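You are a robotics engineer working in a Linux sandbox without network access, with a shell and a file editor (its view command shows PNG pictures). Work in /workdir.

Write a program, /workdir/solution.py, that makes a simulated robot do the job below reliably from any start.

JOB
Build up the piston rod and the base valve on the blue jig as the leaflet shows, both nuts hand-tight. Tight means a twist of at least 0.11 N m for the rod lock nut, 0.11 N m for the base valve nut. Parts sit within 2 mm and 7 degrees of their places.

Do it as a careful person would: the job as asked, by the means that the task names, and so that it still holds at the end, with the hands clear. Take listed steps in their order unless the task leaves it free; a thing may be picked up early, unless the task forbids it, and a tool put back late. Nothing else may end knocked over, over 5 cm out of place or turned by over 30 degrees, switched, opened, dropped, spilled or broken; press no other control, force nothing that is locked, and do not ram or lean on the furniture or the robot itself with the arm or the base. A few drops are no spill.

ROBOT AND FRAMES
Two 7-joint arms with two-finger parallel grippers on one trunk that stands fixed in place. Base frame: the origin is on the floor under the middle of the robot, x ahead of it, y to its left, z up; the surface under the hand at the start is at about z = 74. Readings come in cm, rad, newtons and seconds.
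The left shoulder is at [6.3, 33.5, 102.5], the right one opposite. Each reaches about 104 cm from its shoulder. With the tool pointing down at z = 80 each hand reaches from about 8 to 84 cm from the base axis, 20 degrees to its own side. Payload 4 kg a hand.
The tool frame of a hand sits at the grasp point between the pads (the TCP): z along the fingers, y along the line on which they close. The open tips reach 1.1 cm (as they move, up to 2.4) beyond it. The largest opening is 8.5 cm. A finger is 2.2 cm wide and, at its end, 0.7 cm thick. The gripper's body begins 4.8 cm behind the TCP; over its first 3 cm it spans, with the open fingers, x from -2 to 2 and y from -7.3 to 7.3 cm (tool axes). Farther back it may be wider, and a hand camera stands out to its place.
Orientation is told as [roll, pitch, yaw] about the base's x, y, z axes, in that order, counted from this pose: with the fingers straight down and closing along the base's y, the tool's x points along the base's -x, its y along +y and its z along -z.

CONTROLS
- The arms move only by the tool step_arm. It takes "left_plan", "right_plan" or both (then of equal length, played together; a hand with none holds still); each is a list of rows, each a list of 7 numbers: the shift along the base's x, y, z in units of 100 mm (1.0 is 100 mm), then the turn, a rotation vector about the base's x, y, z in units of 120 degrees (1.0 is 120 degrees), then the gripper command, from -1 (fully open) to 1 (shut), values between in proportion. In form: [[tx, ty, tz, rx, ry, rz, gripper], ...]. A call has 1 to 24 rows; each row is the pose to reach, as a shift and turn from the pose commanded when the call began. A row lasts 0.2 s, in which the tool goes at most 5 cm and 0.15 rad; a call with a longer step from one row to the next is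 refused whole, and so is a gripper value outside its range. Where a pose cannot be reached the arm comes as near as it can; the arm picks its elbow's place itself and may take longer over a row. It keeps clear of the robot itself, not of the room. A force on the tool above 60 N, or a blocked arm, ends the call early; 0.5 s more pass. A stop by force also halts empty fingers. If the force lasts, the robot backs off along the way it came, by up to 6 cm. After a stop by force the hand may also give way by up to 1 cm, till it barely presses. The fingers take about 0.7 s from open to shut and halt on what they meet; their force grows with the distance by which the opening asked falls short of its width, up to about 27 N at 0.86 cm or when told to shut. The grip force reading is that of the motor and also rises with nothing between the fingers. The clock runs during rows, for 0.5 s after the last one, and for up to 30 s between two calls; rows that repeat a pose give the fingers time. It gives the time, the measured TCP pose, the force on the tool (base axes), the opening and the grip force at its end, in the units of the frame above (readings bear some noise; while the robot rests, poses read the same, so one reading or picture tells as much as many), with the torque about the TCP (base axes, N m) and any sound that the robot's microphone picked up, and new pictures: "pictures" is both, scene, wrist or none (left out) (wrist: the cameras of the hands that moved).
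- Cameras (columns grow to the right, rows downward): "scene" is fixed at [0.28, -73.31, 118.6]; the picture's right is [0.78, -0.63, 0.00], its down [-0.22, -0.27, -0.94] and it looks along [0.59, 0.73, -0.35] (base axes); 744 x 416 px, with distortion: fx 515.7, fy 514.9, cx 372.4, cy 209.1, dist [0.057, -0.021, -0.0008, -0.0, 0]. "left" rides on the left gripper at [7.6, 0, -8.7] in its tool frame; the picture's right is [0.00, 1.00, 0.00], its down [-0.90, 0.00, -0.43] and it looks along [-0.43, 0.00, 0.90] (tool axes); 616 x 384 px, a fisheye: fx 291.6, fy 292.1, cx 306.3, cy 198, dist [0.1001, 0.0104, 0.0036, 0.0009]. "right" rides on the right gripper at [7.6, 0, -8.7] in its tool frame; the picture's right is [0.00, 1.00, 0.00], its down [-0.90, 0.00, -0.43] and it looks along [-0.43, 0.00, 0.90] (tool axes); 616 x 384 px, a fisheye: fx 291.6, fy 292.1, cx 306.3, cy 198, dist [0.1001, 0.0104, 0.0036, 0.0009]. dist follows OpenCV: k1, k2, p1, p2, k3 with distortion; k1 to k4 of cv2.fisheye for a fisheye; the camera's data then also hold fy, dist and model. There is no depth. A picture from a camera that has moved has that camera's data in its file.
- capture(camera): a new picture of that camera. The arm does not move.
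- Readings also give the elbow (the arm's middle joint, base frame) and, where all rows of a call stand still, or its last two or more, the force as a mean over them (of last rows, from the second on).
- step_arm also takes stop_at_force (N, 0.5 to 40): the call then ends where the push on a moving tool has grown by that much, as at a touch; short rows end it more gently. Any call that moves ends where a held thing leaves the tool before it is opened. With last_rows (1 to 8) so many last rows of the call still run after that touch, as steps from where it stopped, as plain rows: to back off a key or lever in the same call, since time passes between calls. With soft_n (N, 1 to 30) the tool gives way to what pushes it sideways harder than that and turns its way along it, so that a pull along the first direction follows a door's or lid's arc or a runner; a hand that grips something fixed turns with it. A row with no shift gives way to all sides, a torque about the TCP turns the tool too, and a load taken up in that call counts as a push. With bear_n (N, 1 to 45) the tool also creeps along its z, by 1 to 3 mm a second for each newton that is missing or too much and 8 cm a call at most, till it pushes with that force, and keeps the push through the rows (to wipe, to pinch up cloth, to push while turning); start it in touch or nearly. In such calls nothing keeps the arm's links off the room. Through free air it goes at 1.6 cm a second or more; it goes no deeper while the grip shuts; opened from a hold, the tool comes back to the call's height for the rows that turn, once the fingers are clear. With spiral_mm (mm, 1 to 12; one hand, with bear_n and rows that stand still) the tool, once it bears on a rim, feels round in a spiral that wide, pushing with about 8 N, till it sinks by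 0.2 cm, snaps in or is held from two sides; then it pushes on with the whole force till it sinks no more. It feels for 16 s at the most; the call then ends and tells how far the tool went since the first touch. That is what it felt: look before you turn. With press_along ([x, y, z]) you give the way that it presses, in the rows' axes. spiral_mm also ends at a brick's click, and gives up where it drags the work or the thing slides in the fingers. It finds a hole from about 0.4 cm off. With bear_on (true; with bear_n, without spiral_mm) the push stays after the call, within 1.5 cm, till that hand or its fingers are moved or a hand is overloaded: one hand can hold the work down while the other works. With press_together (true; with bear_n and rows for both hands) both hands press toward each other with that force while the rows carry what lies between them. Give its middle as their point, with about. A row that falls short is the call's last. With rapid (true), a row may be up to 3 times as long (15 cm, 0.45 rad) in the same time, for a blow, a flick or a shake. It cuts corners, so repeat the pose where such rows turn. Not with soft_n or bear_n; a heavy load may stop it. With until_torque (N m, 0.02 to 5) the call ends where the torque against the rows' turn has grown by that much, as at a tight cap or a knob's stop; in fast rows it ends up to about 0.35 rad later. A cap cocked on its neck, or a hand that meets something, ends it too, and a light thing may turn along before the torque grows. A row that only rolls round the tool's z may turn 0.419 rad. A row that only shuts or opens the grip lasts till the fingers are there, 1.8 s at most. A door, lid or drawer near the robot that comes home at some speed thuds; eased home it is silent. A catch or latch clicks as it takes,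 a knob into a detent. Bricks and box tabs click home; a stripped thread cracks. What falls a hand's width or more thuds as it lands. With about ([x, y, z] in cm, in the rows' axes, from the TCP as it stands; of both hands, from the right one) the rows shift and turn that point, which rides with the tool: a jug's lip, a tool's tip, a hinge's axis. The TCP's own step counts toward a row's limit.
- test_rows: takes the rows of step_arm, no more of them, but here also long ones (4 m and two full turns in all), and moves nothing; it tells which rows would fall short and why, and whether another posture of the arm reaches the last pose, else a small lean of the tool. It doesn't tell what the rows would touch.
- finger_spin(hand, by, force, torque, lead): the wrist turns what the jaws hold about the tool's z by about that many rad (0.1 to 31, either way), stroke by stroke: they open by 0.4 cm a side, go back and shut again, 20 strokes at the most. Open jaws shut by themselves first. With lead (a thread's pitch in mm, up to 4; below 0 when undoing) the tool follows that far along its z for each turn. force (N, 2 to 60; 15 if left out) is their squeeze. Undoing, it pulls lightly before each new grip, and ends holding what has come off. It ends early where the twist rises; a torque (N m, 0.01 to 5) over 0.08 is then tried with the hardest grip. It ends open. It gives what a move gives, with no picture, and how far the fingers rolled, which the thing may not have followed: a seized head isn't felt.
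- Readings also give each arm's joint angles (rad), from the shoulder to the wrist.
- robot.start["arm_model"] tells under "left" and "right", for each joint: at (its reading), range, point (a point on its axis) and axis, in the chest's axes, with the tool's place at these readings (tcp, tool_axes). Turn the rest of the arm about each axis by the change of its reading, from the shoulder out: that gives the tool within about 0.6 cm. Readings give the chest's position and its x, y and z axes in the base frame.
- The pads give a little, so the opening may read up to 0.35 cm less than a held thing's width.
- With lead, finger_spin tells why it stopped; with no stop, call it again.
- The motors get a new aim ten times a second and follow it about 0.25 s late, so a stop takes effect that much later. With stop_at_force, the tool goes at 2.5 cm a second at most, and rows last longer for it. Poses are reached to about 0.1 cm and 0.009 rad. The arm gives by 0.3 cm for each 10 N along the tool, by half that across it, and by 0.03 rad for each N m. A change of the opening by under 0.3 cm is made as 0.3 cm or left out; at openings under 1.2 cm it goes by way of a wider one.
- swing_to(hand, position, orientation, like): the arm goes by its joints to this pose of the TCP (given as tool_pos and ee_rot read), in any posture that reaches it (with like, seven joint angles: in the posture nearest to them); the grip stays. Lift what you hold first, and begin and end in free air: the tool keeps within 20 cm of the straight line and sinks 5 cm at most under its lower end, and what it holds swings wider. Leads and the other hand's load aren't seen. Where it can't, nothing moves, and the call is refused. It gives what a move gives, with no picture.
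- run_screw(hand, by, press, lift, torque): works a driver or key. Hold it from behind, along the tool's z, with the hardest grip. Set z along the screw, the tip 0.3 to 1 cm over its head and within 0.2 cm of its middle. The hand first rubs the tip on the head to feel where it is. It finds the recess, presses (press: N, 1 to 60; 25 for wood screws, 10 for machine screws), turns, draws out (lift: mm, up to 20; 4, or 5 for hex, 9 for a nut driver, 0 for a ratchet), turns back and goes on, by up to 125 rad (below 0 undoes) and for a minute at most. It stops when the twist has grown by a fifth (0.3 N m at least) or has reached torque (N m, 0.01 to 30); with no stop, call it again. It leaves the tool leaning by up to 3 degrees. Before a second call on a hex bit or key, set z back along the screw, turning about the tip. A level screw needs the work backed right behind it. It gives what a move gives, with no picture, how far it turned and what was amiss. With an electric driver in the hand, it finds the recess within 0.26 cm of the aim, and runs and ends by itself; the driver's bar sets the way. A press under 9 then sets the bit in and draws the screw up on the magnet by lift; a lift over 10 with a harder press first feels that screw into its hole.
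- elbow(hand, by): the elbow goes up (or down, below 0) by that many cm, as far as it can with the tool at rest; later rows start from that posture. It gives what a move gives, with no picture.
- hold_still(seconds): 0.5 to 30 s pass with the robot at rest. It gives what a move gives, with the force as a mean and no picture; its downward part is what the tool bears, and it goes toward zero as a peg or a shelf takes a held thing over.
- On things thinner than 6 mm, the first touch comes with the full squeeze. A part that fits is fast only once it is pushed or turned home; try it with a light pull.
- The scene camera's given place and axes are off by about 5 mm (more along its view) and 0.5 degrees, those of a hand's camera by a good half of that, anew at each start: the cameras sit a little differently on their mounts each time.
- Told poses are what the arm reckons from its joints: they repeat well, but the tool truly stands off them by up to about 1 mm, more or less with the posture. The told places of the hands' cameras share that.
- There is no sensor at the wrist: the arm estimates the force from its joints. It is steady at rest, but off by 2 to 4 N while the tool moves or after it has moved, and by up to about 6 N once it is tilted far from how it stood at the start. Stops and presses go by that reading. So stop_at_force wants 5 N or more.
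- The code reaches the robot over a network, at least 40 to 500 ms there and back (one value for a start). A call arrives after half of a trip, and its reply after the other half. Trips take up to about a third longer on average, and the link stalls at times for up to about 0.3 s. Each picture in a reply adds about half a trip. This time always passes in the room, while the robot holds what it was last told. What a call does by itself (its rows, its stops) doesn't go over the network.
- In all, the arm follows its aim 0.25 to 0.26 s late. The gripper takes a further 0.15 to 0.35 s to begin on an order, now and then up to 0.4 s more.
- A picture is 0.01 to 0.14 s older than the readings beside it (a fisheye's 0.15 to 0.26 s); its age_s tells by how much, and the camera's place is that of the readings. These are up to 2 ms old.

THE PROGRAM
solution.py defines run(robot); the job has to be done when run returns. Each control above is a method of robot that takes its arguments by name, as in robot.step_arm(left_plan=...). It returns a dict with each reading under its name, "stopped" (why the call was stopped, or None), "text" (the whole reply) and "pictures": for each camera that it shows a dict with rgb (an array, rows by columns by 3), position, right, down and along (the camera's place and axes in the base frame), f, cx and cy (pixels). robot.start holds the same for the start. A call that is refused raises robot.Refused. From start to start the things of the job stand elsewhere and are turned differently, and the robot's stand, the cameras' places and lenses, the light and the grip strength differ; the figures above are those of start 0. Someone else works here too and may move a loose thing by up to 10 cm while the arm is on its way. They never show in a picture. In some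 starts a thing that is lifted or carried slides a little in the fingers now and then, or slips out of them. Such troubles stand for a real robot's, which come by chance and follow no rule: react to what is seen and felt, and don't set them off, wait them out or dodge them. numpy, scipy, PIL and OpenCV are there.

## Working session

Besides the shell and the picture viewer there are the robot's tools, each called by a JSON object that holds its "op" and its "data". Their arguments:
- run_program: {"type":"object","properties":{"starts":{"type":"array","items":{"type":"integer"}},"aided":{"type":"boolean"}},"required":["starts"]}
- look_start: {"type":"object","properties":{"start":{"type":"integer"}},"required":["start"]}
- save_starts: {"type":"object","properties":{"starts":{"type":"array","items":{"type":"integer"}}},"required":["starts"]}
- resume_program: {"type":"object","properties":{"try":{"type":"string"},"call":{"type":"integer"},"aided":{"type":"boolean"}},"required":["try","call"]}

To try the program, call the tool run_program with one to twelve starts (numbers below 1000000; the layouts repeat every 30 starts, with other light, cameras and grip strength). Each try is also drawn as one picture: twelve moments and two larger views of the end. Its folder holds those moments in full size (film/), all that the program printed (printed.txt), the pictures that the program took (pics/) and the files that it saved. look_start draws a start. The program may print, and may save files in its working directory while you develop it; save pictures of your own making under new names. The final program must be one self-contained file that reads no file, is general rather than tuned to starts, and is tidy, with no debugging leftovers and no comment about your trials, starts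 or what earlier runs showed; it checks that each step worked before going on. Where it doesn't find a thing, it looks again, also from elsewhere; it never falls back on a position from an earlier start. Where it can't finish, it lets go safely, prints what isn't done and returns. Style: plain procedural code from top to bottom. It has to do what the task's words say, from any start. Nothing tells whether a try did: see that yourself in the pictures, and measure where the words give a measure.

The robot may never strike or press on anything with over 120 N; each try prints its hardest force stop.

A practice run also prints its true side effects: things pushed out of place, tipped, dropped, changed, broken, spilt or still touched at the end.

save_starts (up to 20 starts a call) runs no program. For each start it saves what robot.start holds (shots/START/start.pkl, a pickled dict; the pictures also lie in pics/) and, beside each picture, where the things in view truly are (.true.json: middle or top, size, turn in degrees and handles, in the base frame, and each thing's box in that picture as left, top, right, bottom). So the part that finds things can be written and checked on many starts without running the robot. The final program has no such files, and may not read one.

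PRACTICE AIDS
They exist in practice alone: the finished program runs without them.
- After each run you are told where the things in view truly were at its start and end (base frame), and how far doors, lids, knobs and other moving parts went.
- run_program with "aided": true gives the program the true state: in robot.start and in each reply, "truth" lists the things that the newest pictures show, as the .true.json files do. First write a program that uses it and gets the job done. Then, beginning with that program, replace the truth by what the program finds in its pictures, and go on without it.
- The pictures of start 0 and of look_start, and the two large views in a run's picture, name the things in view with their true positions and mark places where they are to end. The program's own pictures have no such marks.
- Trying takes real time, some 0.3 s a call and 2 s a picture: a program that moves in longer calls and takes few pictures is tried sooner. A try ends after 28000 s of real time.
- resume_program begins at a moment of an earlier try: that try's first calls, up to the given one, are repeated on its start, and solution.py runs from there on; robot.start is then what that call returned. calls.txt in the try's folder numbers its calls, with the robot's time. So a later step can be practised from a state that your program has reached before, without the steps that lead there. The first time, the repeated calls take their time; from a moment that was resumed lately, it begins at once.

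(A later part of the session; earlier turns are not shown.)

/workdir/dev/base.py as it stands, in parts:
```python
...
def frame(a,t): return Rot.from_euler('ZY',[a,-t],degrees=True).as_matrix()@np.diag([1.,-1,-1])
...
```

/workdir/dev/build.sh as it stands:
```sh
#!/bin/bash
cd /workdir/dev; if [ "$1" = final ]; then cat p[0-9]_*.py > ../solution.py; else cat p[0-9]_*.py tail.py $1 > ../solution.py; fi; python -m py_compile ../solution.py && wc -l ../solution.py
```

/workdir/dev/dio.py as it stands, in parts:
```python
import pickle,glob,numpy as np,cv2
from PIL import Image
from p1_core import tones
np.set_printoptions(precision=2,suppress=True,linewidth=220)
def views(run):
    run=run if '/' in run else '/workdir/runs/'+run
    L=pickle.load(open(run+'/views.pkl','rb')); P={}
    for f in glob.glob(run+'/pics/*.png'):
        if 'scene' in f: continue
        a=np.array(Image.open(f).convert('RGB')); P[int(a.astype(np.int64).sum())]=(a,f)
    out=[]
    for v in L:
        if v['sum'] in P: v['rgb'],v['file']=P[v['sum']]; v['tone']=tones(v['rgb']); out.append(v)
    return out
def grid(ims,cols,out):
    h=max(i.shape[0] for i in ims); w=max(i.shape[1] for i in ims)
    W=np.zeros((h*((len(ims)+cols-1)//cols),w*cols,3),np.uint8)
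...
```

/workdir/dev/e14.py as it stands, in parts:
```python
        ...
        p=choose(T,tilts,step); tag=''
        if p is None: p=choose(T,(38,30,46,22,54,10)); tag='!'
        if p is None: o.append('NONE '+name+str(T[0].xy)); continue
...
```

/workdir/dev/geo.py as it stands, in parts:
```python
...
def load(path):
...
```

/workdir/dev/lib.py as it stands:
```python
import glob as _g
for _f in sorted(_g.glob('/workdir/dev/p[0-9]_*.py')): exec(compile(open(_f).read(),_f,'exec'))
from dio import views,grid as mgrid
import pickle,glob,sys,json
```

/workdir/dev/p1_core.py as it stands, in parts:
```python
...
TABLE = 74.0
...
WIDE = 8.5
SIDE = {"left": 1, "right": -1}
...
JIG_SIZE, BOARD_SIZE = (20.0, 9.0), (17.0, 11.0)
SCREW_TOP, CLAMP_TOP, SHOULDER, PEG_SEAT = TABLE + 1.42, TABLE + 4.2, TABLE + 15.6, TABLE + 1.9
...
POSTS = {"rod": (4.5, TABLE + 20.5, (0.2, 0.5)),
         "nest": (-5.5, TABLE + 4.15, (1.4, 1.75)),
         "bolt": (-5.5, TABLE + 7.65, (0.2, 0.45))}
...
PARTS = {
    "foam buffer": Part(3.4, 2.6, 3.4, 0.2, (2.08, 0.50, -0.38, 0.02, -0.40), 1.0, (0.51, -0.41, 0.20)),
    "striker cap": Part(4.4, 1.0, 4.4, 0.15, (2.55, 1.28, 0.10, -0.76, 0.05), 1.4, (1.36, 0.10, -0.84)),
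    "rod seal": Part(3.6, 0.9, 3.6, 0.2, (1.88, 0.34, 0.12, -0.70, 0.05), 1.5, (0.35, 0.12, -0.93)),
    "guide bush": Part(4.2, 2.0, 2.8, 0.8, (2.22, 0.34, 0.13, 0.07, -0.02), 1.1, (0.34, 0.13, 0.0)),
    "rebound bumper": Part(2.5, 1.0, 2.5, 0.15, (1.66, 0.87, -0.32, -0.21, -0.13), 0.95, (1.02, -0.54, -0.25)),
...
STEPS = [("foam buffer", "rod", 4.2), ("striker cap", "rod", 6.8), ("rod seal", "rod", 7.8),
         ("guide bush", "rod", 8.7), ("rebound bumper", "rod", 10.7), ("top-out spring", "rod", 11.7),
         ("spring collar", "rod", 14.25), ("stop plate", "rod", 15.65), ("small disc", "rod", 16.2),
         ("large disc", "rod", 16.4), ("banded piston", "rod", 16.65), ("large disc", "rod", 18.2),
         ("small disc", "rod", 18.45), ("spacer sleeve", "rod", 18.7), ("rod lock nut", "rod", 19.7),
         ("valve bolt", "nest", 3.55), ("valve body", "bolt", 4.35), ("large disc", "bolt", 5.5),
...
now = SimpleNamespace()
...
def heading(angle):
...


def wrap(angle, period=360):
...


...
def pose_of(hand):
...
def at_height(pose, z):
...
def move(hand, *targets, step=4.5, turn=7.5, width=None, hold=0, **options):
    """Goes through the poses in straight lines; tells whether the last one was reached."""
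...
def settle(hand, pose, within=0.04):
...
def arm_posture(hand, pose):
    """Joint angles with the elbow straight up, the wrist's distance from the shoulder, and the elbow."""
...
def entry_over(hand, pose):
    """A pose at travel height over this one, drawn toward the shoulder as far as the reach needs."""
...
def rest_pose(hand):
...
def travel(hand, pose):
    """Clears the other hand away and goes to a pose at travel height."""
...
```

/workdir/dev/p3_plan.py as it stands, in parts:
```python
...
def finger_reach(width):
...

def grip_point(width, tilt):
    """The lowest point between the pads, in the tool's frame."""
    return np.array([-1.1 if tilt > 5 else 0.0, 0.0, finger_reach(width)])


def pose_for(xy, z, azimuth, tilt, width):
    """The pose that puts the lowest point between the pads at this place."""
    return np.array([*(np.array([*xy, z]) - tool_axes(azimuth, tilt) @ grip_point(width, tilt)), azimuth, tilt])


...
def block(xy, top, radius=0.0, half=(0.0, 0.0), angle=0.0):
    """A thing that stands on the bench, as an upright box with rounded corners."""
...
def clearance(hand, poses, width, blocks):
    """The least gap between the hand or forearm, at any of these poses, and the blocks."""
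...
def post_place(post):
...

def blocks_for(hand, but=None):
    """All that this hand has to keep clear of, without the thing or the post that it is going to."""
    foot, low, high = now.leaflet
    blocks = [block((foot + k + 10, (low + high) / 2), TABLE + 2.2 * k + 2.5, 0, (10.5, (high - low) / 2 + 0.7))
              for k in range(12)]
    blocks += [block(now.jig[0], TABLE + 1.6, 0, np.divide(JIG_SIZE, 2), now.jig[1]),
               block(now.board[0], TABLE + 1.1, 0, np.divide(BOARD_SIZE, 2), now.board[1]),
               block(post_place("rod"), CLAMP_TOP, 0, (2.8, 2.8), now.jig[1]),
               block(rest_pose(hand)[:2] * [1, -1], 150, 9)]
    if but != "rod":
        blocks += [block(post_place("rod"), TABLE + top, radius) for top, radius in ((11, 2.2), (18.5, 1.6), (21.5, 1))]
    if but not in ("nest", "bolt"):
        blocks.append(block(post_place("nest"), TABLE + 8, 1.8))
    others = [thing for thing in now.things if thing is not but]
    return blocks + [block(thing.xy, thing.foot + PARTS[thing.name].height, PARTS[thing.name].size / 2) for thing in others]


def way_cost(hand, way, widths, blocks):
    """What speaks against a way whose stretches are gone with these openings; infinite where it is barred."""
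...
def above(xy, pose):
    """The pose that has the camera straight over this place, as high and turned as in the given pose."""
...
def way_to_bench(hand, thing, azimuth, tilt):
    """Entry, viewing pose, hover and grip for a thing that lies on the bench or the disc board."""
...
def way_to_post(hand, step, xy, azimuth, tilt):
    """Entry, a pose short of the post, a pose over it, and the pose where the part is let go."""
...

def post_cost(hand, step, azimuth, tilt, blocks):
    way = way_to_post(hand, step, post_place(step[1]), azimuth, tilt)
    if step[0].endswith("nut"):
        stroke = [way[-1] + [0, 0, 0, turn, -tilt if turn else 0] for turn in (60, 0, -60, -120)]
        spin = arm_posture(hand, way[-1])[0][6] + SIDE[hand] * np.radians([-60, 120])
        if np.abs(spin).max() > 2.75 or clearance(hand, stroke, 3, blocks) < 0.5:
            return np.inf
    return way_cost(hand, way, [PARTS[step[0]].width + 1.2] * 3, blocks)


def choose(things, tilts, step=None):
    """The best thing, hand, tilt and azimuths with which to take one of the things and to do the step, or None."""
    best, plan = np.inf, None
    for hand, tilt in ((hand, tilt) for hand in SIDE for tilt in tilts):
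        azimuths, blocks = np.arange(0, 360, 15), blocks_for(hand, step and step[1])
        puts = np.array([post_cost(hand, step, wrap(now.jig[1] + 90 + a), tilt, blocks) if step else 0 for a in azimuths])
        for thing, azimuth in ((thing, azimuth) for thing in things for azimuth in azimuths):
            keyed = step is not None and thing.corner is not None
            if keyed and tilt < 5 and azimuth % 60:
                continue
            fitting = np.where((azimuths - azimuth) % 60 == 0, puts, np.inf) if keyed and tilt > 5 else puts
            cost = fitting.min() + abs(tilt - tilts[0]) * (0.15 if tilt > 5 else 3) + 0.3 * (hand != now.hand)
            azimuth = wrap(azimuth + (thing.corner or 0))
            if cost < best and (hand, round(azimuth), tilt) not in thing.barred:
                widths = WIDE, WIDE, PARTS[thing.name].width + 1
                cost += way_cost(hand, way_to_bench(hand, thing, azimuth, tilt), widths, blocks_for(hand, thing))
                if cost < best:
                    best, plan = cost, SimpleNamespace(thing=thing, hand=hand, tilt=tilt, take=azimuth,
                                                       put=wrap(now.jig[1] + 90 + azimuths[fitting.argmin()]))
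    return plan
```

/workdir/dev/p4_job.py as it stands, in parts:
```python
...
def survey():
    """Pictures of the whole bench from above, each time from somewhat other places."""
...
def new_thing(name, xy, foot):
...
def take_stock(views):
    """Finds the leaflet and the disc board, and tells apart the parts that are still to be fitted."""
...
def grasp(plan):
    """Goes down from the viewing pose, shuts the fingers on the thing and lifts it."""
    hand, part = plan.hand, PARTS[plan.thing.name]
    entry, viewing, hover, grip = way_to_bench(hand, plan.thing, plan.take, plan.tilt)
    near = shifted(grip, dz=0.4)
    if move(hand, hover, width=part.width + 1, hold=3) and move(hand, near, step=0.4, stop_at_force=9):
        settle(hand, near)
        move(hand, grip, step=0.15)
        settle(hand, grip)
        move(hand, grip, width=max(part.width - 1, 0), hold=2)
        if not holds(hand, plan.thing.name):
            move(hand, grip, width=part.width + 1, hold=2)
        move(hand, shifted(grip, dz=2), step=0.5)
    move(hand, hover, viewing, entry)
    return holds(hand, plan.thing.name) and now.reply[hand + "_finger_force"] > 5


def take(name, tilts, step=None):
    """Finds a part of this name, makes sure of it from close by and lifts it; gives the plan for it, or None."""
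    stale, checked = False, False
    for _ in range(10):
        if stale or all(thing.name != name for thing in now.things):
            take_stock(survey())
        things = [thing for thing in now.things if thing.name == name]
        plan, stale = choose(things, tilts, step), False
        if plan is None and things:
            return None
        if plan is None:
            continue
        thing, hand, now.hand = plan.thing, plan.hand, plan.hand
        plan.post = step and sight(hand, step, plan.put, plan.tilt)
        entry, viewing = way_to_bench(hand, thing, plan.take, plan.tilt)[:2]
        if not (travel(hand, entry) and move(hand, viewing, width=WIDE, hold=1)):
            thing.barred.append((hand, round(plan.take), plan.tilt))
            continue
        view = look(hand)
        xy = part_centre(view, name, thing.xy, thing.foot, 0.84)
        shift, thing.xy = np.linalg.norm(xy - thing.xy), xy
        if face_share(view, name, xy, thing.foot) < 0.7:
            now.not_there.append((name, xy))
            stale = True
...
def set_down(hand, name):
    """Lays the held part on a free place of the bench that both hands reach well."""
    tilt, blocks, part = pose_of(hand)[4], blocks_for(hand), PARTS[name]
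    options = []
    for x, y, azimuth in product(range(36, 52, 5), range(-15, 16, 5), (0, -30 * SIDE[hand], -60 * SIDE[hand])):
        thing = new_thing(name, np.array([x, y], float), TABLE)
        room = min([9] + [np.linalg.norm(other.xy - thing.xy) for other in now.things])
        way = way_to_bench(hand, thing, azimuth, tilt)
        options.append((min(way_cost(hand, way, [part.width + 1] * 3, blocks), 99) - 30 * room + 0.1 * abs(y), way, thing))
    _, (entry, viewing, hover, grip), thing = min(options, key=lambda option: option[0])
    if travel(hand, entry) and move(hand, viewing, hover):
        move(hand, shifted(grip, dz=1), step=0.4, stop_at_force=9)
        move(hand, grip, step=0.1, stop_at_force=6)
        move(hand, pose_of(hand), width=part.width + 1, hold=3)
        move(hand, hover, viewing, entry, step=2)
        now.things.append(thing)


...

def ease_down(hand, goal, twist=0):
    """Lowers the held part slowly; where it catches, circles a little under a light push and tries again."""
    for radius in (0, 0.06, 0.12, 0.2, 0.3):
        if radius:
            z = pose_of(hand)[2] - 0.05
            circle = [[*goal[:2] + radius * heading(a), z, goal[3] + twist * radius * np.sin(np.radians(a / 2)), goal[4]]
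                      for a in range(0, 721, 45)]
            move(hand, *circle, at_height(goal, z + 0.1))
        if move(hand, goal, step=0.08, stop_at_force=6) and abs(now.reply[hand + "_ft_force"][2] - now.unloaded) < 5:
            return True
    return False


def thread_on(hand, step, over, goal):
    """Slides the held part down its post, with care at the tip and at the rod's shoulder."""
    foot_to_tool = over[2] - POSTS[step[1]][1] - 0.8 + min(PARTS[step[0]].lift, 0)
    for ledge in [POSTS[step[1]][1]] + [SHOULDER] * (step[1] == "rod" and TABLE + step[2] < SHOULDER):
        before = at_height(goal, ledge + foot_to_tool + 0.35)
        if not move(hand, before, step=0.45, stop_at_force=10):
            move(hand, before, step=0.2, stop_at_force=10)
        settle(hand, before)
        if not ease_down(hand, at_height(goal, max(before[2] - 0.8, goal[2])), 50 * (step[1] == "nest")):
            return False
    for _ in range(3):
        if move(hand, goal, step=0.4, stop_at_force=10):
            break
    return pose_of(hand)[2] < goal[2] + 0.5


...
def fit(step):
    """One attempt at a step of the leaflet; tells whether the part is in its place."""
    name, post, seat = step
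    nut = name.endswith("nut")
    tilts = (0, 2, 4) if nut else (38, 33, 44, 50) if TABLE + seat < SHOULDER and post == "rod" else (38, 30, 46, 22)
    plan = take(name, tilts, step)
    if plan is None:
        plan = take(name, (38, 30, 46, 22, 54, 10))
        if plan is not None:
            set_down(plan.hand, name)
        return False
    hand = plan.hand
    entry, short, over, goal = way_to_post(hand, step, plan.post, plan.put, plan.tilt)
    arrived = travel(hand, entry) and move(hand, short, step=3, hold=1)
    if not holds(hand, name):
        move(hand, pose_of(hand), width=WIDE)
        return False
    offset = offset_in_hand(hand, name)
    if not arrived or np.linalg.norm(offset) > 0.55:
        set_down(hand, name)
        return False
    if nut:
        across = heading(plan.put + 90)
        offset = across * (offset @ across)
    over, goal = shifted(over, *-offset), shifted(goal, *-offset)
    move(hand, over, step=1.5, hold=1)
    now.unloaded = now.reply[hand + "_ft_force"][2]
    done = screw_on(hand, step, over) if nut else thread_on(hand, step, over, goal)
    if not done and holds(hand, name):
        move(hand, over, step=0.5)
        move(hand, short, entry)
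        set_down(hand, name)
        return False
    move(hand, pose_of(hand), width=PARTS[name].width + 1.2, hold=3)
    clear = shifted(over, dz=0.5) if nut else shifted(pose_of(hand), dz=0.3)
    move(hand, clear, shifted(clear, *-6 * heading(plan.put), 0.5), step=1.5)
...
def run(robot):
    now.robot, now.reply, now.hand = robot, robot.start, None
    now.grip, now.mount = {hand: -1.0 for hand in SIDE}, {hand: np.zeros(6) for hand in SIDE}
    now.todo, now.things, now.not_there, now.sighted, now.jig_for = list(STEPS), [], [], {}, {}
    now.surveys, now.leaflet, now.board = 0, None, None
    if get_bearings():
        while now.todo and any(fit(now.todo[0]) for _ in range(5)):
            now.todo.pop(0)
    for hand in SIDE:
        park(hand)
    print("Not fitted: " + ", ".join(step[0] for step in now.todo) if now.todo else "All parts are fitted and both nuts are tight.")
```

```bash
cd /workdir/dev; cat > ed.py <<'E'
def sub(f,*pairs):
    s=open(f).read()
    for a,b in zip(pairs[::2],pairs[1::2]):
        assert s.count(a)==1,(s.count(a),a[:80])
        s=s.replace(a,b)
    open(f,'w').write(s)
def fn(f,name,text):
    import re
    s=open(f).read(); m=re.search(r'^def %s\(.*?(?=^def |^# -----|\Z)'%name,s,re.S|re.M); assert m,name
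    tail='\n\n\n' if m.end()<len(s) else '\n'
    s=s[:m.start()]+(text.strip('\n')+tail if text else '')+s[m.end():]; open(f,'w').write(s)
E
python - <<'E'
from ed import *
fn('p3_plan.py','blocks_for','''
def blocks_for(hand, but=None):
    """All that this hand has to keep clear of, without the thing or the post that it is going to."""
    foot, low, high = now.leaflet
    blocks = [block((foot + k + 10, (low + high) / 2), TABLE + 2.2 * k + 2.5, 0, (10.5, (high - low) / 2 + 0.7))
              for k in range(12)]
    blocks += [block(now.jig[0], TABLE + 1.4, 0, np.divide(JIG_SIZE, 2), now.jig[1]),
               block(now.board[0], TABLE + 1.1, 0, np.divide(BOARD_SIZE, 2), now.board[1]),
               block(post_place("rod"), CLAMP_TOP, 0, (2.6, 2.6), now.jig[1]),
               block(rest_pose(hand)[:2] * [1, -1], 150, 9)]
    stacked = [("rod", POSTS["rod"][1], 0.6), ("nest", POSTS["nest"][1], 1.6)]
    stacked += [(post, TABLE + seat + PARTS[name].height, PARTS[name].size / 2) for name, post, seat in now.done]
    blocks += [block(post_place(post), top, radius) for post, top, radius in stacked
               if but not in list(POSTS) or POSTS[post][0] != POSTS[but][0]]
    others = [thing for thing in now.things if thing is not but]
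    return blocks + [block(thing.xy, thing.foot + PARTS[thing.name].height, PARTS[thing.name].size / 2) for thing in others]
''')
fn('p3_plan.py','post_cost','''
def post_cost(hand, step, azimuth, tilt, blocks):
    way = way_to_post(hand, step, post_place(step[1]), azimuth, tilt)
    if step[0].endswith("nut"):
        stroke = [np.r_[way[-1][:3], azimuth + turn, 0] for turn in range(-120, 61, 15)]
        spin = arm_posture(hand, way[-1])[0][6] + SIDE[hand] * np.radians([-60, 120])
        if np.abs(spin).max() > 2.75 or clearance(hand, stroke, 3, blocks) < 0.5:
            return np.inf
    return way_cost(hand, way, [PARTS[step[0]].width + 1.2] * 3, blocks)


def tilts_for(step):
    """Nuts are turned with the hand as upright as the reach allows; a long way down the rod needs a leaning hand."""
    name, post, seat = step
    if not name.endswith("nut"):
        return (38, 33, 44, 50) if post == "rod" and TABLE + seat < SHOULDER else (38, 30, 46, 22)
    for tilt, hand, azimuth in product((0, 1.5, 3), SIDE, range(-60, 61, 10)):
        if np.isfinite(post_cost(hand, step, azimuth, tilt, blocks_for(hand, post))):
            return [tilt]
    return [4.5]
''')
fn('p3_plan.py','choose','''
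def choose(things, tilts, step=None):
    """The best thing, hand, tilt and azimuths with which to take one of the things and to do the step, or None."""
    best, plan, azimuths = np.inf, None, np.arange(0, 360, 10)
    for tilt, hand in product(tilts, SIDE):
        blocks = blocks_for(hand, step and step[1])
        puts = np.array([post_cost(hand, step, wrap(now.jig[1] + 90 + a), tilt, blocks) if step else 0 for a in azimuths])
        for thing, azimuth in product(things, azimuths):
            hexagon = step is not None and thing.corner is not None
            if hexagon and tilt < 5 and azimuth % 60:
                continue
            fitting = np.where((azimuths - azimuth) % 60 == 0, puts, np.inf) if hexagon and tilt > 5 else puts
            cost = fitting.min() + 0.15 * abs(tilt - tilts[0]) + 0.3 * (hand != now.hand)
            azimuth, width = wrap(azimuth + (thing.corner or 0)), PARTS[thing.name].width
            if cost < best and (hand, round(azimuth), tilt) not in thing.barred:
                way = way_to_bench(hand, thing, azimuth, tilt)
                cost += way_cost(hand, way, (width + 3, width + 3, width + 0.9), blocks_for(hand, thing))
                if cost < best:
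                    best, plan = cost, SimpleNamespace(thing=thing, hand=hand, tilt=tilt, take=azimuth,
                                                       put=wrap(now.jig[1] + 90 + azimuths[fitting.argmin()]))
    return plan
''')
sub('p4_job.py',
'''    if move(hand, hover, width=part.width + 1, hold=3) and''','''    if move(hand, hover, width=part.width + 0.9, hold=3) and''',
'''move(hand, grip, width=part.width + 1, hold=2)''','''move(hand, grip, width=part.width + 0.9, hold=2)''',
''' and now.reply[hand + "_finger_force"] > 5''','',
'''    stale, checked = False, False
    for _ in range(10):
        if stale or all(thing.name != name for thing in now.things):
            take_stock(survey())
''','''    stale, checked, last_survey = False, False, now.surveys + 3
    for _ in range(10):
        if stale or all(thing.name != name for thing in now.things):
            if now.surveys == last_survey:
                return None
            take_stock(survey())
''',
'''        if not (travel(hand, entry) and move(hand, viewing, width=WIDE, hold=1)):''','''        if not (travel(hand, entry) and move(hand, viewing, width=PARTS[name].width + 3, hold=1)):''',
'''    tilts = (0, 2, 4) if nut else (38, 33, 44, 50) if TABLE + seat < SHOULDER and post == "rod" else (38, 30, 46, 22)
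    plan = take(name, tilts, step)
    if plan is None:
        plan = take(name, (38, 30, 46, 22, 54, 10))
''','''    plan = take(name, tilts_for(step), step)
    if plan is None:
        plan = take(name, (38, 30, 46, 22, 54, 14, 7, 0)) if any(thing.name == name for thing in now.things) else None
''',
'''        move(hand, pose_of(hand), width=WIDE)
        return False''','''        now.things = []
        return False''',
'''    now.unloaded = now.reply[hand + "_ft_force"][2]\n''','',
'''            now.todo.pop(0)''','''            now.done.append(now.todo.pop(0))''',
'''    now.surveys, now.leaflet, now.board = 0, None, None''','''    now.done, now.surveys, now.leaflet, now.board = [], 0, None, None''',
'''at_height(goal, max(before[2] - 0.8, goal[2])), 50 * (step[1] == "nest")):''','''before, at_height(goal, max(before[2] - 1.05, goal[2])), 50 * (step[1] == "nest")):''')
fn('p4_job.py','ease_down','''
def ease_down(hand, before, after, twist):
    """Lowers the held part slowly past a ledge; where it catches, circles a little under a light push."""
    for radius in (0.06, 0.12, 0.2, 0.3):
        settle(hand, before)
        move(hand, after, step=0.08, stop_at_force=6)
        if pose_of(hand)[2] > after[2] + 0.2:
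            z = pose_of(hand)[2] - 0.05
            move(hand, *([*after[:2] + radius * heading(a), z, after[3] + twist * radius * np.sin(np.radians(a / 2)), after[4]]
                         for a in range(0, 721, 45)), at_height(after, z + 0.05))
            move(hand, after, step=0.08, stop_at_force=5)
        if pose_of(hand)[2] < after[2] + 0.2:
            return True
    return False
''')
sub('p4_job.py','''        settle(hand, before)
        if not ease_down''','''        if not ease_down''')
sub('e14.py','''        tilts = (0, 2, 4) if nut else (38, 33, 44, 50) if TABLE + seat < SHOULDER and post == "rod" else (38, 30, 46, 22)
''','''        now.done=STEPS[:STEPS.index(step)]; tilts=tilts_for(step)
''','(38,30,46,22,54,10)','(38, 30, 46, 22, 54, 14, 7, 0)')
E
python e14.py 61 62 69 66 70; ./build.sh
```

```text
61 20s l38/-50/-30 l38/-20/-30 l38/-10/-30 r38/50/20 l38/-90/-30 l38/-20/-30 l38/-20/-30 r38/-10/20 r38/0/20 r38/0/20 l38/-60/-30 r38/0/20 r38/0/20 r38/-20/20 !l38/2/-180 l38/-56/0 l38/-50/0 r38/-10/10 r38/40/10 !r38/1/-180
62 21s l38/-50/-30 l38/-30/-30 l38/-20/-30 l38/20/-30 l38/-10/-30 l38/-30/-30 r38/50/30 r38/0/30 r38/10/30 r38/0/30 r38/-10/30 r38/10/30 r38/0/30 r38/30/30 !l38/3/-180 r38/-3/20 r38/40/20 r38/0/20 r38/20/20 r0/-10/0
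69 22s r38/40/30 NONE striker cap[72.08  4.41] l38/-10/-30 l38/0/-30 l38/-10/-30 l38/0/-30 l38/-30/-30 l38/-50/-30 l38/-40/-30 l38/-40/-30 l38/-50/-30 r38/0/30 r38/10/30 r38/20/30 l0/-41/-30 r38/33/30 r38/-20/20 r38/10/20 r38/-10/20 r0/72/-0
66 20s l38/0/-30 l33/-40/-30 r38/50/30 r38/80/30 l38/-10/-30 l38/0/-30 l38/0/-30 r38/0/30 r38/0/30 r38/10/30 l38/-60/-30 r38/0/30 r38/10/30 l38/-60/-30 !l38/-3/180 r38/-5/30 r30/40/20 r38/0/20 r38/50/20 r0/97/-0
70 21s r38/50/30 l38/-10/-20 l38/0/-20 l38/10/-20 r38/40/30 r38/50/30 r38/90/30 r38/0/30 r38/10/30 r38/10/30 r38/40/30 r38/0/30 r38/10/30 r38/40/30 !l38/-13/-180 r38/-13/30 r38/50/30 r38/10/30 r38/70/30 r0/23/0
948 ../solution.py
```

```bash
cd /workdir/dev; python - <<'E'
from ed import *
fn('p3_plan.py','way_to_bench','''
def way_to_bench(hand, thing, azimuth, tilt, plumb_view=False):
    """Entry, viewing pose, hover and grip for a thing that lies on the bench or the disc board."""
    part = PARTS[thing.name]
    grip = pose_for(thing.xy, max(thing.foot + part.lift, TABLE + 0.06), azimuth, tilt, part.width)
    hover = pose_for(thing.xy, TABLE + 5.5, azimuth, tilt, part.width)
    viewing = above(thing.xy, hover) if plumb_view else hover
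    return [entry_over(hand, viewing), viewing, hover, grip]
''')
sub('p3_plan.py','way = way_to_bench(hand, thing, azimuth, tilt)','way = way_to_bench(hand, thing, azimuth, tilt, step is not None)',
 'best, plan = cost, SimpleNamespace(thing=thing, hand=hand, tilt=tilt, take=azimuth,','best, plan = cost, SimpleNamespace(thing=thing, hand=hand, tilt=tilt, take=azimuth, way=way,')
sub('p4_job.py','''    entry, viewing, hover, grip = way_to_bench(hand, plan.thing, plan.take, plan.tilt)
''','''    (entry, viewing), (hover, grip) = plan.way[:2], way_to_bench(hand, plan.thing, plan.take, plan.tilt)[2:]
''','entry, viewing = way_to_bench(hand, thing, plan.take, plan.tilt)[:2]','entry, viewing = plan.way[:2]',
'(38, 30, 46, 22, 54, 14, 7, 0)','(38, 30, 46, 22, 54, 14, 7, 3, 0)',
'_, (entry, viewing, hover, grip), thing','_, (entry, _, hover, grip), thing','move(hand, viewing, hover):','move(hand, hover):','move(hand, hover, viewing, entry, step=2)','move(hand, hover, entry, step=2)')
sub('e14.py','7, 0)','7, 3, 0)')
E
python e14.py 69; cat > e15.py <<'E'
from lib import *
K=pickle.load(open('stock.pkl','rb')); now.jig,now.board,now.leaflet,L=K[69]; now.done=STEPS[:1]
t=new_thing('striker cap',np.array([72.08,4.41]),TABLE); now.things=[t]
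for h in SIDE:
  for tilt in (0,3,7,14,22,38,54):
    o=[]
    for a in range(-90,91,15):
        w=way_to_bench(h,t,a,tilt); B=blocks_for(h,t); s=max(arm_posture(h,p)[1] for p in w)
        g=[min(clearance(h,np.linspace(w[0],w[1],4),7.4,[b]),clearance(h,np.linspace(w[2],w[3],4),5.3,[b])) for b in B]
        o.append('%4.1f/%d%s'%(min(g),np.argmin(g),'*' if s>72.6 else ' '))
    print(h[0],'%2d'%tilt,*o)
E
python e15.py
```

```text
69 23s r38/40/30 !l7/-20/180 l38/-10/-30 l38/0/-30 l38/-10/-30 l38/0/-30 l38/-30/-30 l38/-50/-30 l38/-40/-30 l38/-40/-30 l38/-50/-30 r38/0/30 r38/10/30 r38/20/30 l0/-43/-30 l38/-31/-0 r38/-20/20 r38/10/20 r38/-10/20 r0/-16/-0
l  0 -0.6/14* -0.8/18* -1.5/16* -1.5/16* -0.2/16*  0.6/12*  1.2/16*  0.5/12* -0.1/12* -0.6/12* -0.6/12* -0.6/12* -0.6/14*
l  3 -0.6/14  -0.8/18  -1.4/16  -1.6/16  -0.3/16   0.5/12   0.6/16   0.3/16  -0.2/12  -0.6/12  -0.6/12  -0.6/12* -0.6/14*
l  7 -0.6/14  -0.8/16  -1.6/16  -0.7/16   0.6/12   0.9/16   0.7/16   0.6/16   0.6/12  -0.0/12  -0.6/12  -0.6/12* -0.6/14*
l 14 -0.6/12  -0.8/18  -1.2/16  -0.3/16   0.1/16  -0.9/16  -1.6/16  -1.9/16  -1.6/16  -0.8/16  -0.6/12  -0.6/12* -0.7/18*
l 22 -0.6/14  -0.6/14  -1.1/18  -0.7/18   0.1/16  -1.6/16  -3.4/16  -4.6/16  -3.2/16  -1.5/16  -0.6/12  -0.8/18* -1.1/18*
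l 38 -0.6/12  -1.0/14  -1.0/14  -1.7/18  -1.7/18  -1.2/16  -2.8/16  -4.1/16  -2.7/16  -1.1/18  -1.7/18  -1.7/18* -1.4/16*
l 54 -0.6/12  -0.7/14  -1.4/14  -1.5/18  -1.9/18  -2.2/18  -2.8/18  -3.3/16  -2.7/18  -2.1/18  -1.8/18* -1.6/16* -2.0/16*
r  0 -0.6/14* -0.8/18* -0.6/12* -0.6/12* -0.1/12*  0.6/12*  0.9/16*  0.5/12* -0.1/12* -0.6/12* -0.6/12* -0.6/12* -0.6/14*
r  3 -0.6/14* -0.8/18* -0.6/12* -0.6/12* -0.2/12*  0.5/12*  0.6/16*  0.3/16* -0.2/12* -0.6/12* -0.6/12* -0.6/12* -0.6/14*
r  7 -0.6/14* -0.8/18* -0.5/12* -0.0/12*  0.6/12*  0.9/16*  0.7/16*  0.6/16*  0.6/12* -0.0/12* -0.6/12* -0.6/12* -0.6/14*
r 14 -0.6/12* -0.8/18* -0.7/18* -0.1/12*  0.1/16* -0.9/16  -1.6/16  -1.9/16  -1.6/16  -0.8/16  -0.6/12  -0.7/16  -1.0/16*
r 22 -0.6/14* -0.6/14* -1.1/18* -0.7/18*  0.0/16  -1.6/16  -3.4/16  -4.6/16  -3.2/16  -1.5/16  -0.6/12  -1.3/16  -1.5/16 
r 38 -0.9/16* -1.0/14* -1.0/14* -1.7/18* -1.7/18  -1.2/16  -2.8/16  -4.1/16  -2.7/16  -1.1/18  -1.7/18  -1.7/18  -0.8/16 
r 54 -0.6/12* -0.7/14* -1.4/14* -1.5/18* -1.9/18  -2.2/18  -2.8/18  -3.3/16  -2.7/18  -2.1/18  -1.8/18  -1.5/14  -1.3/14 
```

```bash
cd /workdir/dev; python - <<'E'
from ed import *
fn('p3_plan.py','grip_point','''
def grip_point(width, tilt):
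    """Where a part's axis passes between the pads, level with their lowest corners, in the tool's frame."""
    ahead = 1.1 * max(1 - tilt / 38, 0) * heading(tilt)
    return np.array([ahead[0] - 1.1, 0.0, finger_reach(width) + ahead[1]])
''')
sub('p3_plan.py','"""The pose that puts the lowest point between the pads at this place."""','"""The pose that puts the grip point at this place."""')
E
python e14.py 69; ./build.sh
```

```text
69 23s r38/40/30 !l3/-10/180 l38/-10/-30 l38/0/-30 l38/-10/-30 l38/0/-30 l38/-30/-30 l38/-50/-30 l38/-40/-30 l38/-40/-30 l38/-50/-30 r38/0/30 r38/10/30 r38/20/30 l0/-48/-30 l38/-26/-0 r38/-20/20 r38/10/20 r38/-10/20 r0/-40/-0
950 ../solution.py
```

{"op": "run_program", "data": {"starts": [90,91,99,101], "aided": true}}

```text
start 90: the program ran to its end; ended at 4766 s after 2342 calls; force stops 0; side effects: none; picture: runs/019_start90/film.png
truly, at the start (base frame, cm): foam buffer middle [70.5, 10.7, 75.3], turned 53.0 degrees; striker cap middle [56.3, 27.4, 74.5], turned 1.0 degrees; rod seal middle [47.4, 29.1, 74.4], turned 149.0 degrees; guide bush middle [49.7, 15.7, 75.0], turned -166.0 degrees; rebound bumper middle [48.7, 0.0, 74.5], turned 120.0 degrees; top-out spring middle [73.3, -8.9, 75.3], turned -150.0 degrees; spring collar middle [74.1, 19.4, 74.4], turned 91.0 degrees; stop plate middle [65.6, -28.8, 76.1], turned -86.0 degrees; small valve disc middle [64.9, -17.7, 76.0], turned -86.0 degrees; large valve disc middle [70.5, -17.3, 76.0], turned -86.0 degrees; banded piston middle [51.7, -25.6, 74.7], turned -132.0 degrees; large valve disc middle [70.8, -22.9, 76.0], turned -86.0 degrees; small valve disc middle [65.2, -23.3, 76.0], turned -86.0 degrees; spacer sleeve middle [55.2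, -15.2, 74.5], turned 101.0 degrees; valve body middle [43.3, -32.6, 74.5], turned -36.0 degrees; large valve disc middle [71.2, -28.5, 76.0], turned -86.0 degrees
truly, at the end (base frame, cm): foam buffer middle [60.0, 7.5, 79.5], turned 46.0 degrees; striker cap middle [59.9, 7.5, 81.3], turned -60.0 degrees; rod seal middle [60.0, 7.5, 82.2], turned 76.0 degrees; guide bush middle [60.0, 7.5, 83.7], turned 142.0 degrees; rebound bumper middle [60.0, 7.5, 85.2], turned 150.0 degrees; top-out spring middle [60.0, 7.4, 86.9], turned -127.0 degrees; spring collar middle [60.0, 7.5, 88.6], turned 74.0 degrees; stop plate middle [60.0, 7.5, 89.9], turned -36.0 degrees; large valve disc middle [60.0, -2.5, 79.6], turned -71.0 degrees; banded piston middle [60.0, 7.5, 91.4], turned -142.0 degrees; large valve disc middle [60.1, 7.5, 90.6], turned -61.0 degrees; small valve disc middle [60.1, 7.5, 90.3], turned -66.0 degrees; spacer sleeve middle [60.0, 7.5, 93.2], turned 115.0 degrees; valve body middle [60.0, -2.5, 78.9], turned 22.0 degrees; large valve disc middle [60.0, 7.5, 92.3], turned -44.0 degrees; cone spring middle [56.6, 16.7, 74.6], turned -105.0 degrees
retry valve bolt call 626
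retry cone spring call 1085
retry cone spring call 1418
retry cone spring call 1704
retry cone spring call 2026
retry cone spring call 2341
Not fitted: cone spring, base valve nut

start 91: the program ran to its end; ended at 2028 s after 1074 calls; force stops 0; side effects: none; picture: runs/019_start91/film.png
truly, at the start (base frame, cm): foam buffer middle [53.7, 16.3, 75.3], turned -178.0 degrees; striker cap middle [69.1, 5.4, 74.5], turned -122.0 degrees; rod seal middle [46.0, -0.7, 74.4], turned 19.0 degrees; guide bush middle [45.7, 23.2, 75.0], turned 108.0 degrees; rebound bumper middle [36.4, -4.3, 74.5], turned -50.0 degrees; top-out spring middle [84.2, 12.0, 75.3], turned 169.0 degrees; spring collar middle [76.3, 13.8, 74.4], turned -9.0 degrees; stop plate middle [66.8, -40.1, 76.1], turned -78.0 degrees; small valve disc middle [64.5, -29.1, 76.0], turned -78.0 degrees; large valve disc middle [70.0, -28.0, 76.0], turned -78.0 degrees; banded piston middle [40.1, -32.8, 74.7], turned -122.0 degrees; large valve disc middle [71.1, -33.4, 76.0], turned -78.0 degrees; small valve disc middle [65.6, -34.6, 76.0], turned -78.0 degrees; spacer sleeve middle [55.0, -18.9, 74.5], turned -78.0 degrees; valve body middle [49.6, -17.4, 74.5], turned 163.0 degrees; large valve disc middle [72.3, -38.9, 76.0], turned -78.0 degrees
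truly, at the end (base frame, cm): foam buffer middle [65.0, -7.5, 79.5], turned 127.0 degrees; striker cap middle [65.0, -7.5, 81.3], turned -135.0 degrees; rod seal middle [65.0, -7.5, 82.2], turned -3.0 degrees; guide bush middle [65.0, -7.5, 83.7], turned 76.0 degrees; rebound bumper middle [65.0, -7.4, 85.2], turned -78.0 degrees; top-out spring middle [65.0, -7.4, 86.9], turned 162.0 degrees; spring collar middle [65.0, -7.5, 88.6], turned -23.0 degrees; stop plate middle [65.0, -7.5, 89.9], turned -60.0 degrees; small valve disc middle [65.0, -7.5, 92.5], turned -55.0 degrees; large valve disc middle [65.0, -7.5, 92.3], turned -130.0 degrees; banded piston middle [65.0, -7.5, 91.4], turned -96.0 degrees; large valve disc middle [65.0, -7.5, 90.6], turned -64.0 degrees; spacer sleeve middle [65.0, -7.5, 93.2], turned -37.0 degrees; valve body middle [65.0, -17.5, 78.9], turned 114.0 degrees; large valve disc middle [65.0, -17.4, 79.6], turned -60.0 degrees; cone spring middle [80.9, -13.3, 74.6], turned -111.0 degrees
retry large disc call 456
retry large disc call 530
retry large disc call 603
retry rod lock nut call 714
retry cone spring call 1073
retry cone spring call 1073
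retry cone spring call 1073
retry cone spring call 1073
retry cone spring call 1073
Not fitted: cone spring, base valve nut

start 99: the program ran to its end; ended at 2950 s after 1707 calls; force stops 1, the hardest at 60 N; side effects: none; picture: runs/019_start99/film.png
truly, at the start (base frame, cm): foam buffer middle [54.3, 14.9, 75.3], turned -133.0 degrees; striker cap middle [72.2, 4.4, 74.5], turned -10.0 degrees; rod seal middle [77.4, 24.3, 74.4], turned 67.0 degrees; guide bush middle [86.6, 31.1, 75.0], turned 40.0 degrees; rebound bumper middle [71.5, 17.5, 74.5], turned 18.0 degrees; top-out spring middle [57.6, 7.3, 75.3], turned -45.0 degrees; spring collar middle [55.3, 0.9, 74.4], turned -163.0 degrees; stop plate middle [63.5, -28.9, 76.1], turned -105.0 degrees; small valve disc middle [66.5, -18.1, 76.0], turned -105.0 degrees; large valve disc middle [71.9, -19.6, 76.0], turned -105.0 degrees; banded piston middle [56.7, -23.8, 74.7], turned 10.0 degrees; large valve disc middle [70.4, -25.0, 76.0], turned -105.0 degrees; small valve disc middle [65.0, -23.5, 76.0], turned -105.0 degrees; spacer sleeve middle [76.4, -9.3, 74.5], turned -82.0 degrees; valve body middle [61.7, -40.5, 74.5], turned 163.0 degrees; large valve disc middle [68.9, -30.4, 76.0], turned -105.0 degrees
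truly, at the end (base frame, cm): foam buffer middle [65.0, 2.5, 79.5], turned -135.0 degrees; striker cap middle [65.0, 2.4, 81.3], turned -119.0 degrees; rod seal middle [65.0, 2.5, 82.2], turned 44.0 degrees; guide bush middle [65.0, 2.5, 83.7], turned 13.0 degrees; rebound bumper middle [65.0, 2.6, 85.2], turned -3.0 degrees; top-out spring middle [65.1, 2.5, 86.9], turned -68.0 degrees; spring collar middle [65.0, 2.5, 88.6], turned -164.0 degrees; stop plate middle [65.0, 2.5, 89.9], turned -89.0 degrees; large valve disc middle [65.0, 2.5, 90.6], turned -101.0 degrees; banded piston middle [65.0, 2.5, 91.4], turned 29.0 degrees; large valve disc middle [64.9, -7.5, 79.6], turned -92.0 degrees; small valve disc middle [65.0, 2.5, 92.6], turned -78.0 degrees; spacer sleeve middle [65.0, 2.5, 93.2], turned -76.0 degrees; valve body middle [65.0, -7.6, 78.9], turned -156.0 degrees; large valve disc middle [65.0, 2.5, 92.3], turned -76.0 degrees; cone spring middle [77.3, -39.1, 74.6], turned 125.0 degrees
retry striker cap call 113
retry cone spring call 1046
retry cone spring call 1301
retry cone spring call 1314
retry cone spring call 1383
retry cone spring call 1706
Not fitted: cone spring, base valve nut

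start 101: the program ran to its end; ended at 1603 s after 815 calls; force stops 0; side effects: none; picture: runs/019_start101/film.png
truly, at the start (base frame, cm): foam buffer middle [72.7, 39.1, 75.3], turned -139.0 degrees; striker cap middle [61.5, 20.0, 74.5], turned -8.0 degrees; rod seal middle [82.0, 34.6, 74.4], turned 42.0 degrees; guide bush middle [50.6, 22.1, 75.0], turned -120.0 degrees; rebound bumper middle [75.3, 22.5, 74.5], turned -3.0 degrees; top-out spring middle [75.5, 47.7, 75.3], turned -173.0 degrees; spring collar middle [55.4, -2.4, 74.4], turned -59.0 degrees; stop plate middle [67.8, -28.5, 76.1], turned -98.0 degrees; small valve disc middle [69.4, -17.4, 76.0], turned -98.0 degrees; large valve disc middle [75.0, -18.2, 76.0], turned -98.0 degrees; banded piston middle [58.2, -10.5, 74.7], turned 34.0 degrees; large valve disc middle [74.2, -23.7, 76.0], turned -98.0 degrees; small valve disc middle [68.6, -22.9, 76.0], turned -98.0 degrees; spacer sleeve middle [82.8, -9.7, 74.5], turned 17.0 degrees; valve body middle [53.4, -20.8, 74.5], turned -162.0 degrees; large valve disc middle [73.4, -29.3, 76.0], turned -98.0 degrees
truly, at the end (base frame, cm): foam buffer middle [70.0, 7.5, 79.5], turned -180.0 degrees; striker cap middle [70.0, 7.5, 81.3], turned -6.0 degrees; rod seal middle [70.0, 7.5, 82.2], turned 23.0 degrees; guide bush middle [70.0, 7.5, 83.7], turned -138.0 degrees; rebound bumper middle [70.0, 7.6, 85.2], turned -16.0 degrees; top-out spring middle [70.1, 7.5, 86.9], turned 156.0 degrees; spring collar middle [70.0, 7.5, 88.6], turned -37.0 degrees; stop plate middle [70.0, 7.5, 89.9], turned -76.0 degrees; large valve disc middle [75.0, -18.2, 76.0], turned -98.0 degrees; banded piston middle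 [70.0, 7.5, 91.4], turned 32.0 degrees; large valve disc middle [70.1, 7.5, 92.3], turned -78.0 degrees; spacer sleeve middle [70.1, 7.5, 93.2], turned 40.0 degrees; valve body middle [53.4, -20.8, 74.5], turned -162.0 degrees; cone spring middle [55.9, -37.6, 74.6], turned 116.0 degrees; valve bolt middle [51.0, 0.0, 76.1], turned -78.0 degrees; rod lock nut middle [70.0, 7.5, 94.3], turned -115.0 degrees
retry rod lock nut call 538
retry valve bolt call 690
retry valve bolt call 713
retry valve bolt call 736
retry valve bolt call 761
retry valve bolt call 814
Not fitted: valve bolt, valve body, large disc, cone spring, base valve nut
```

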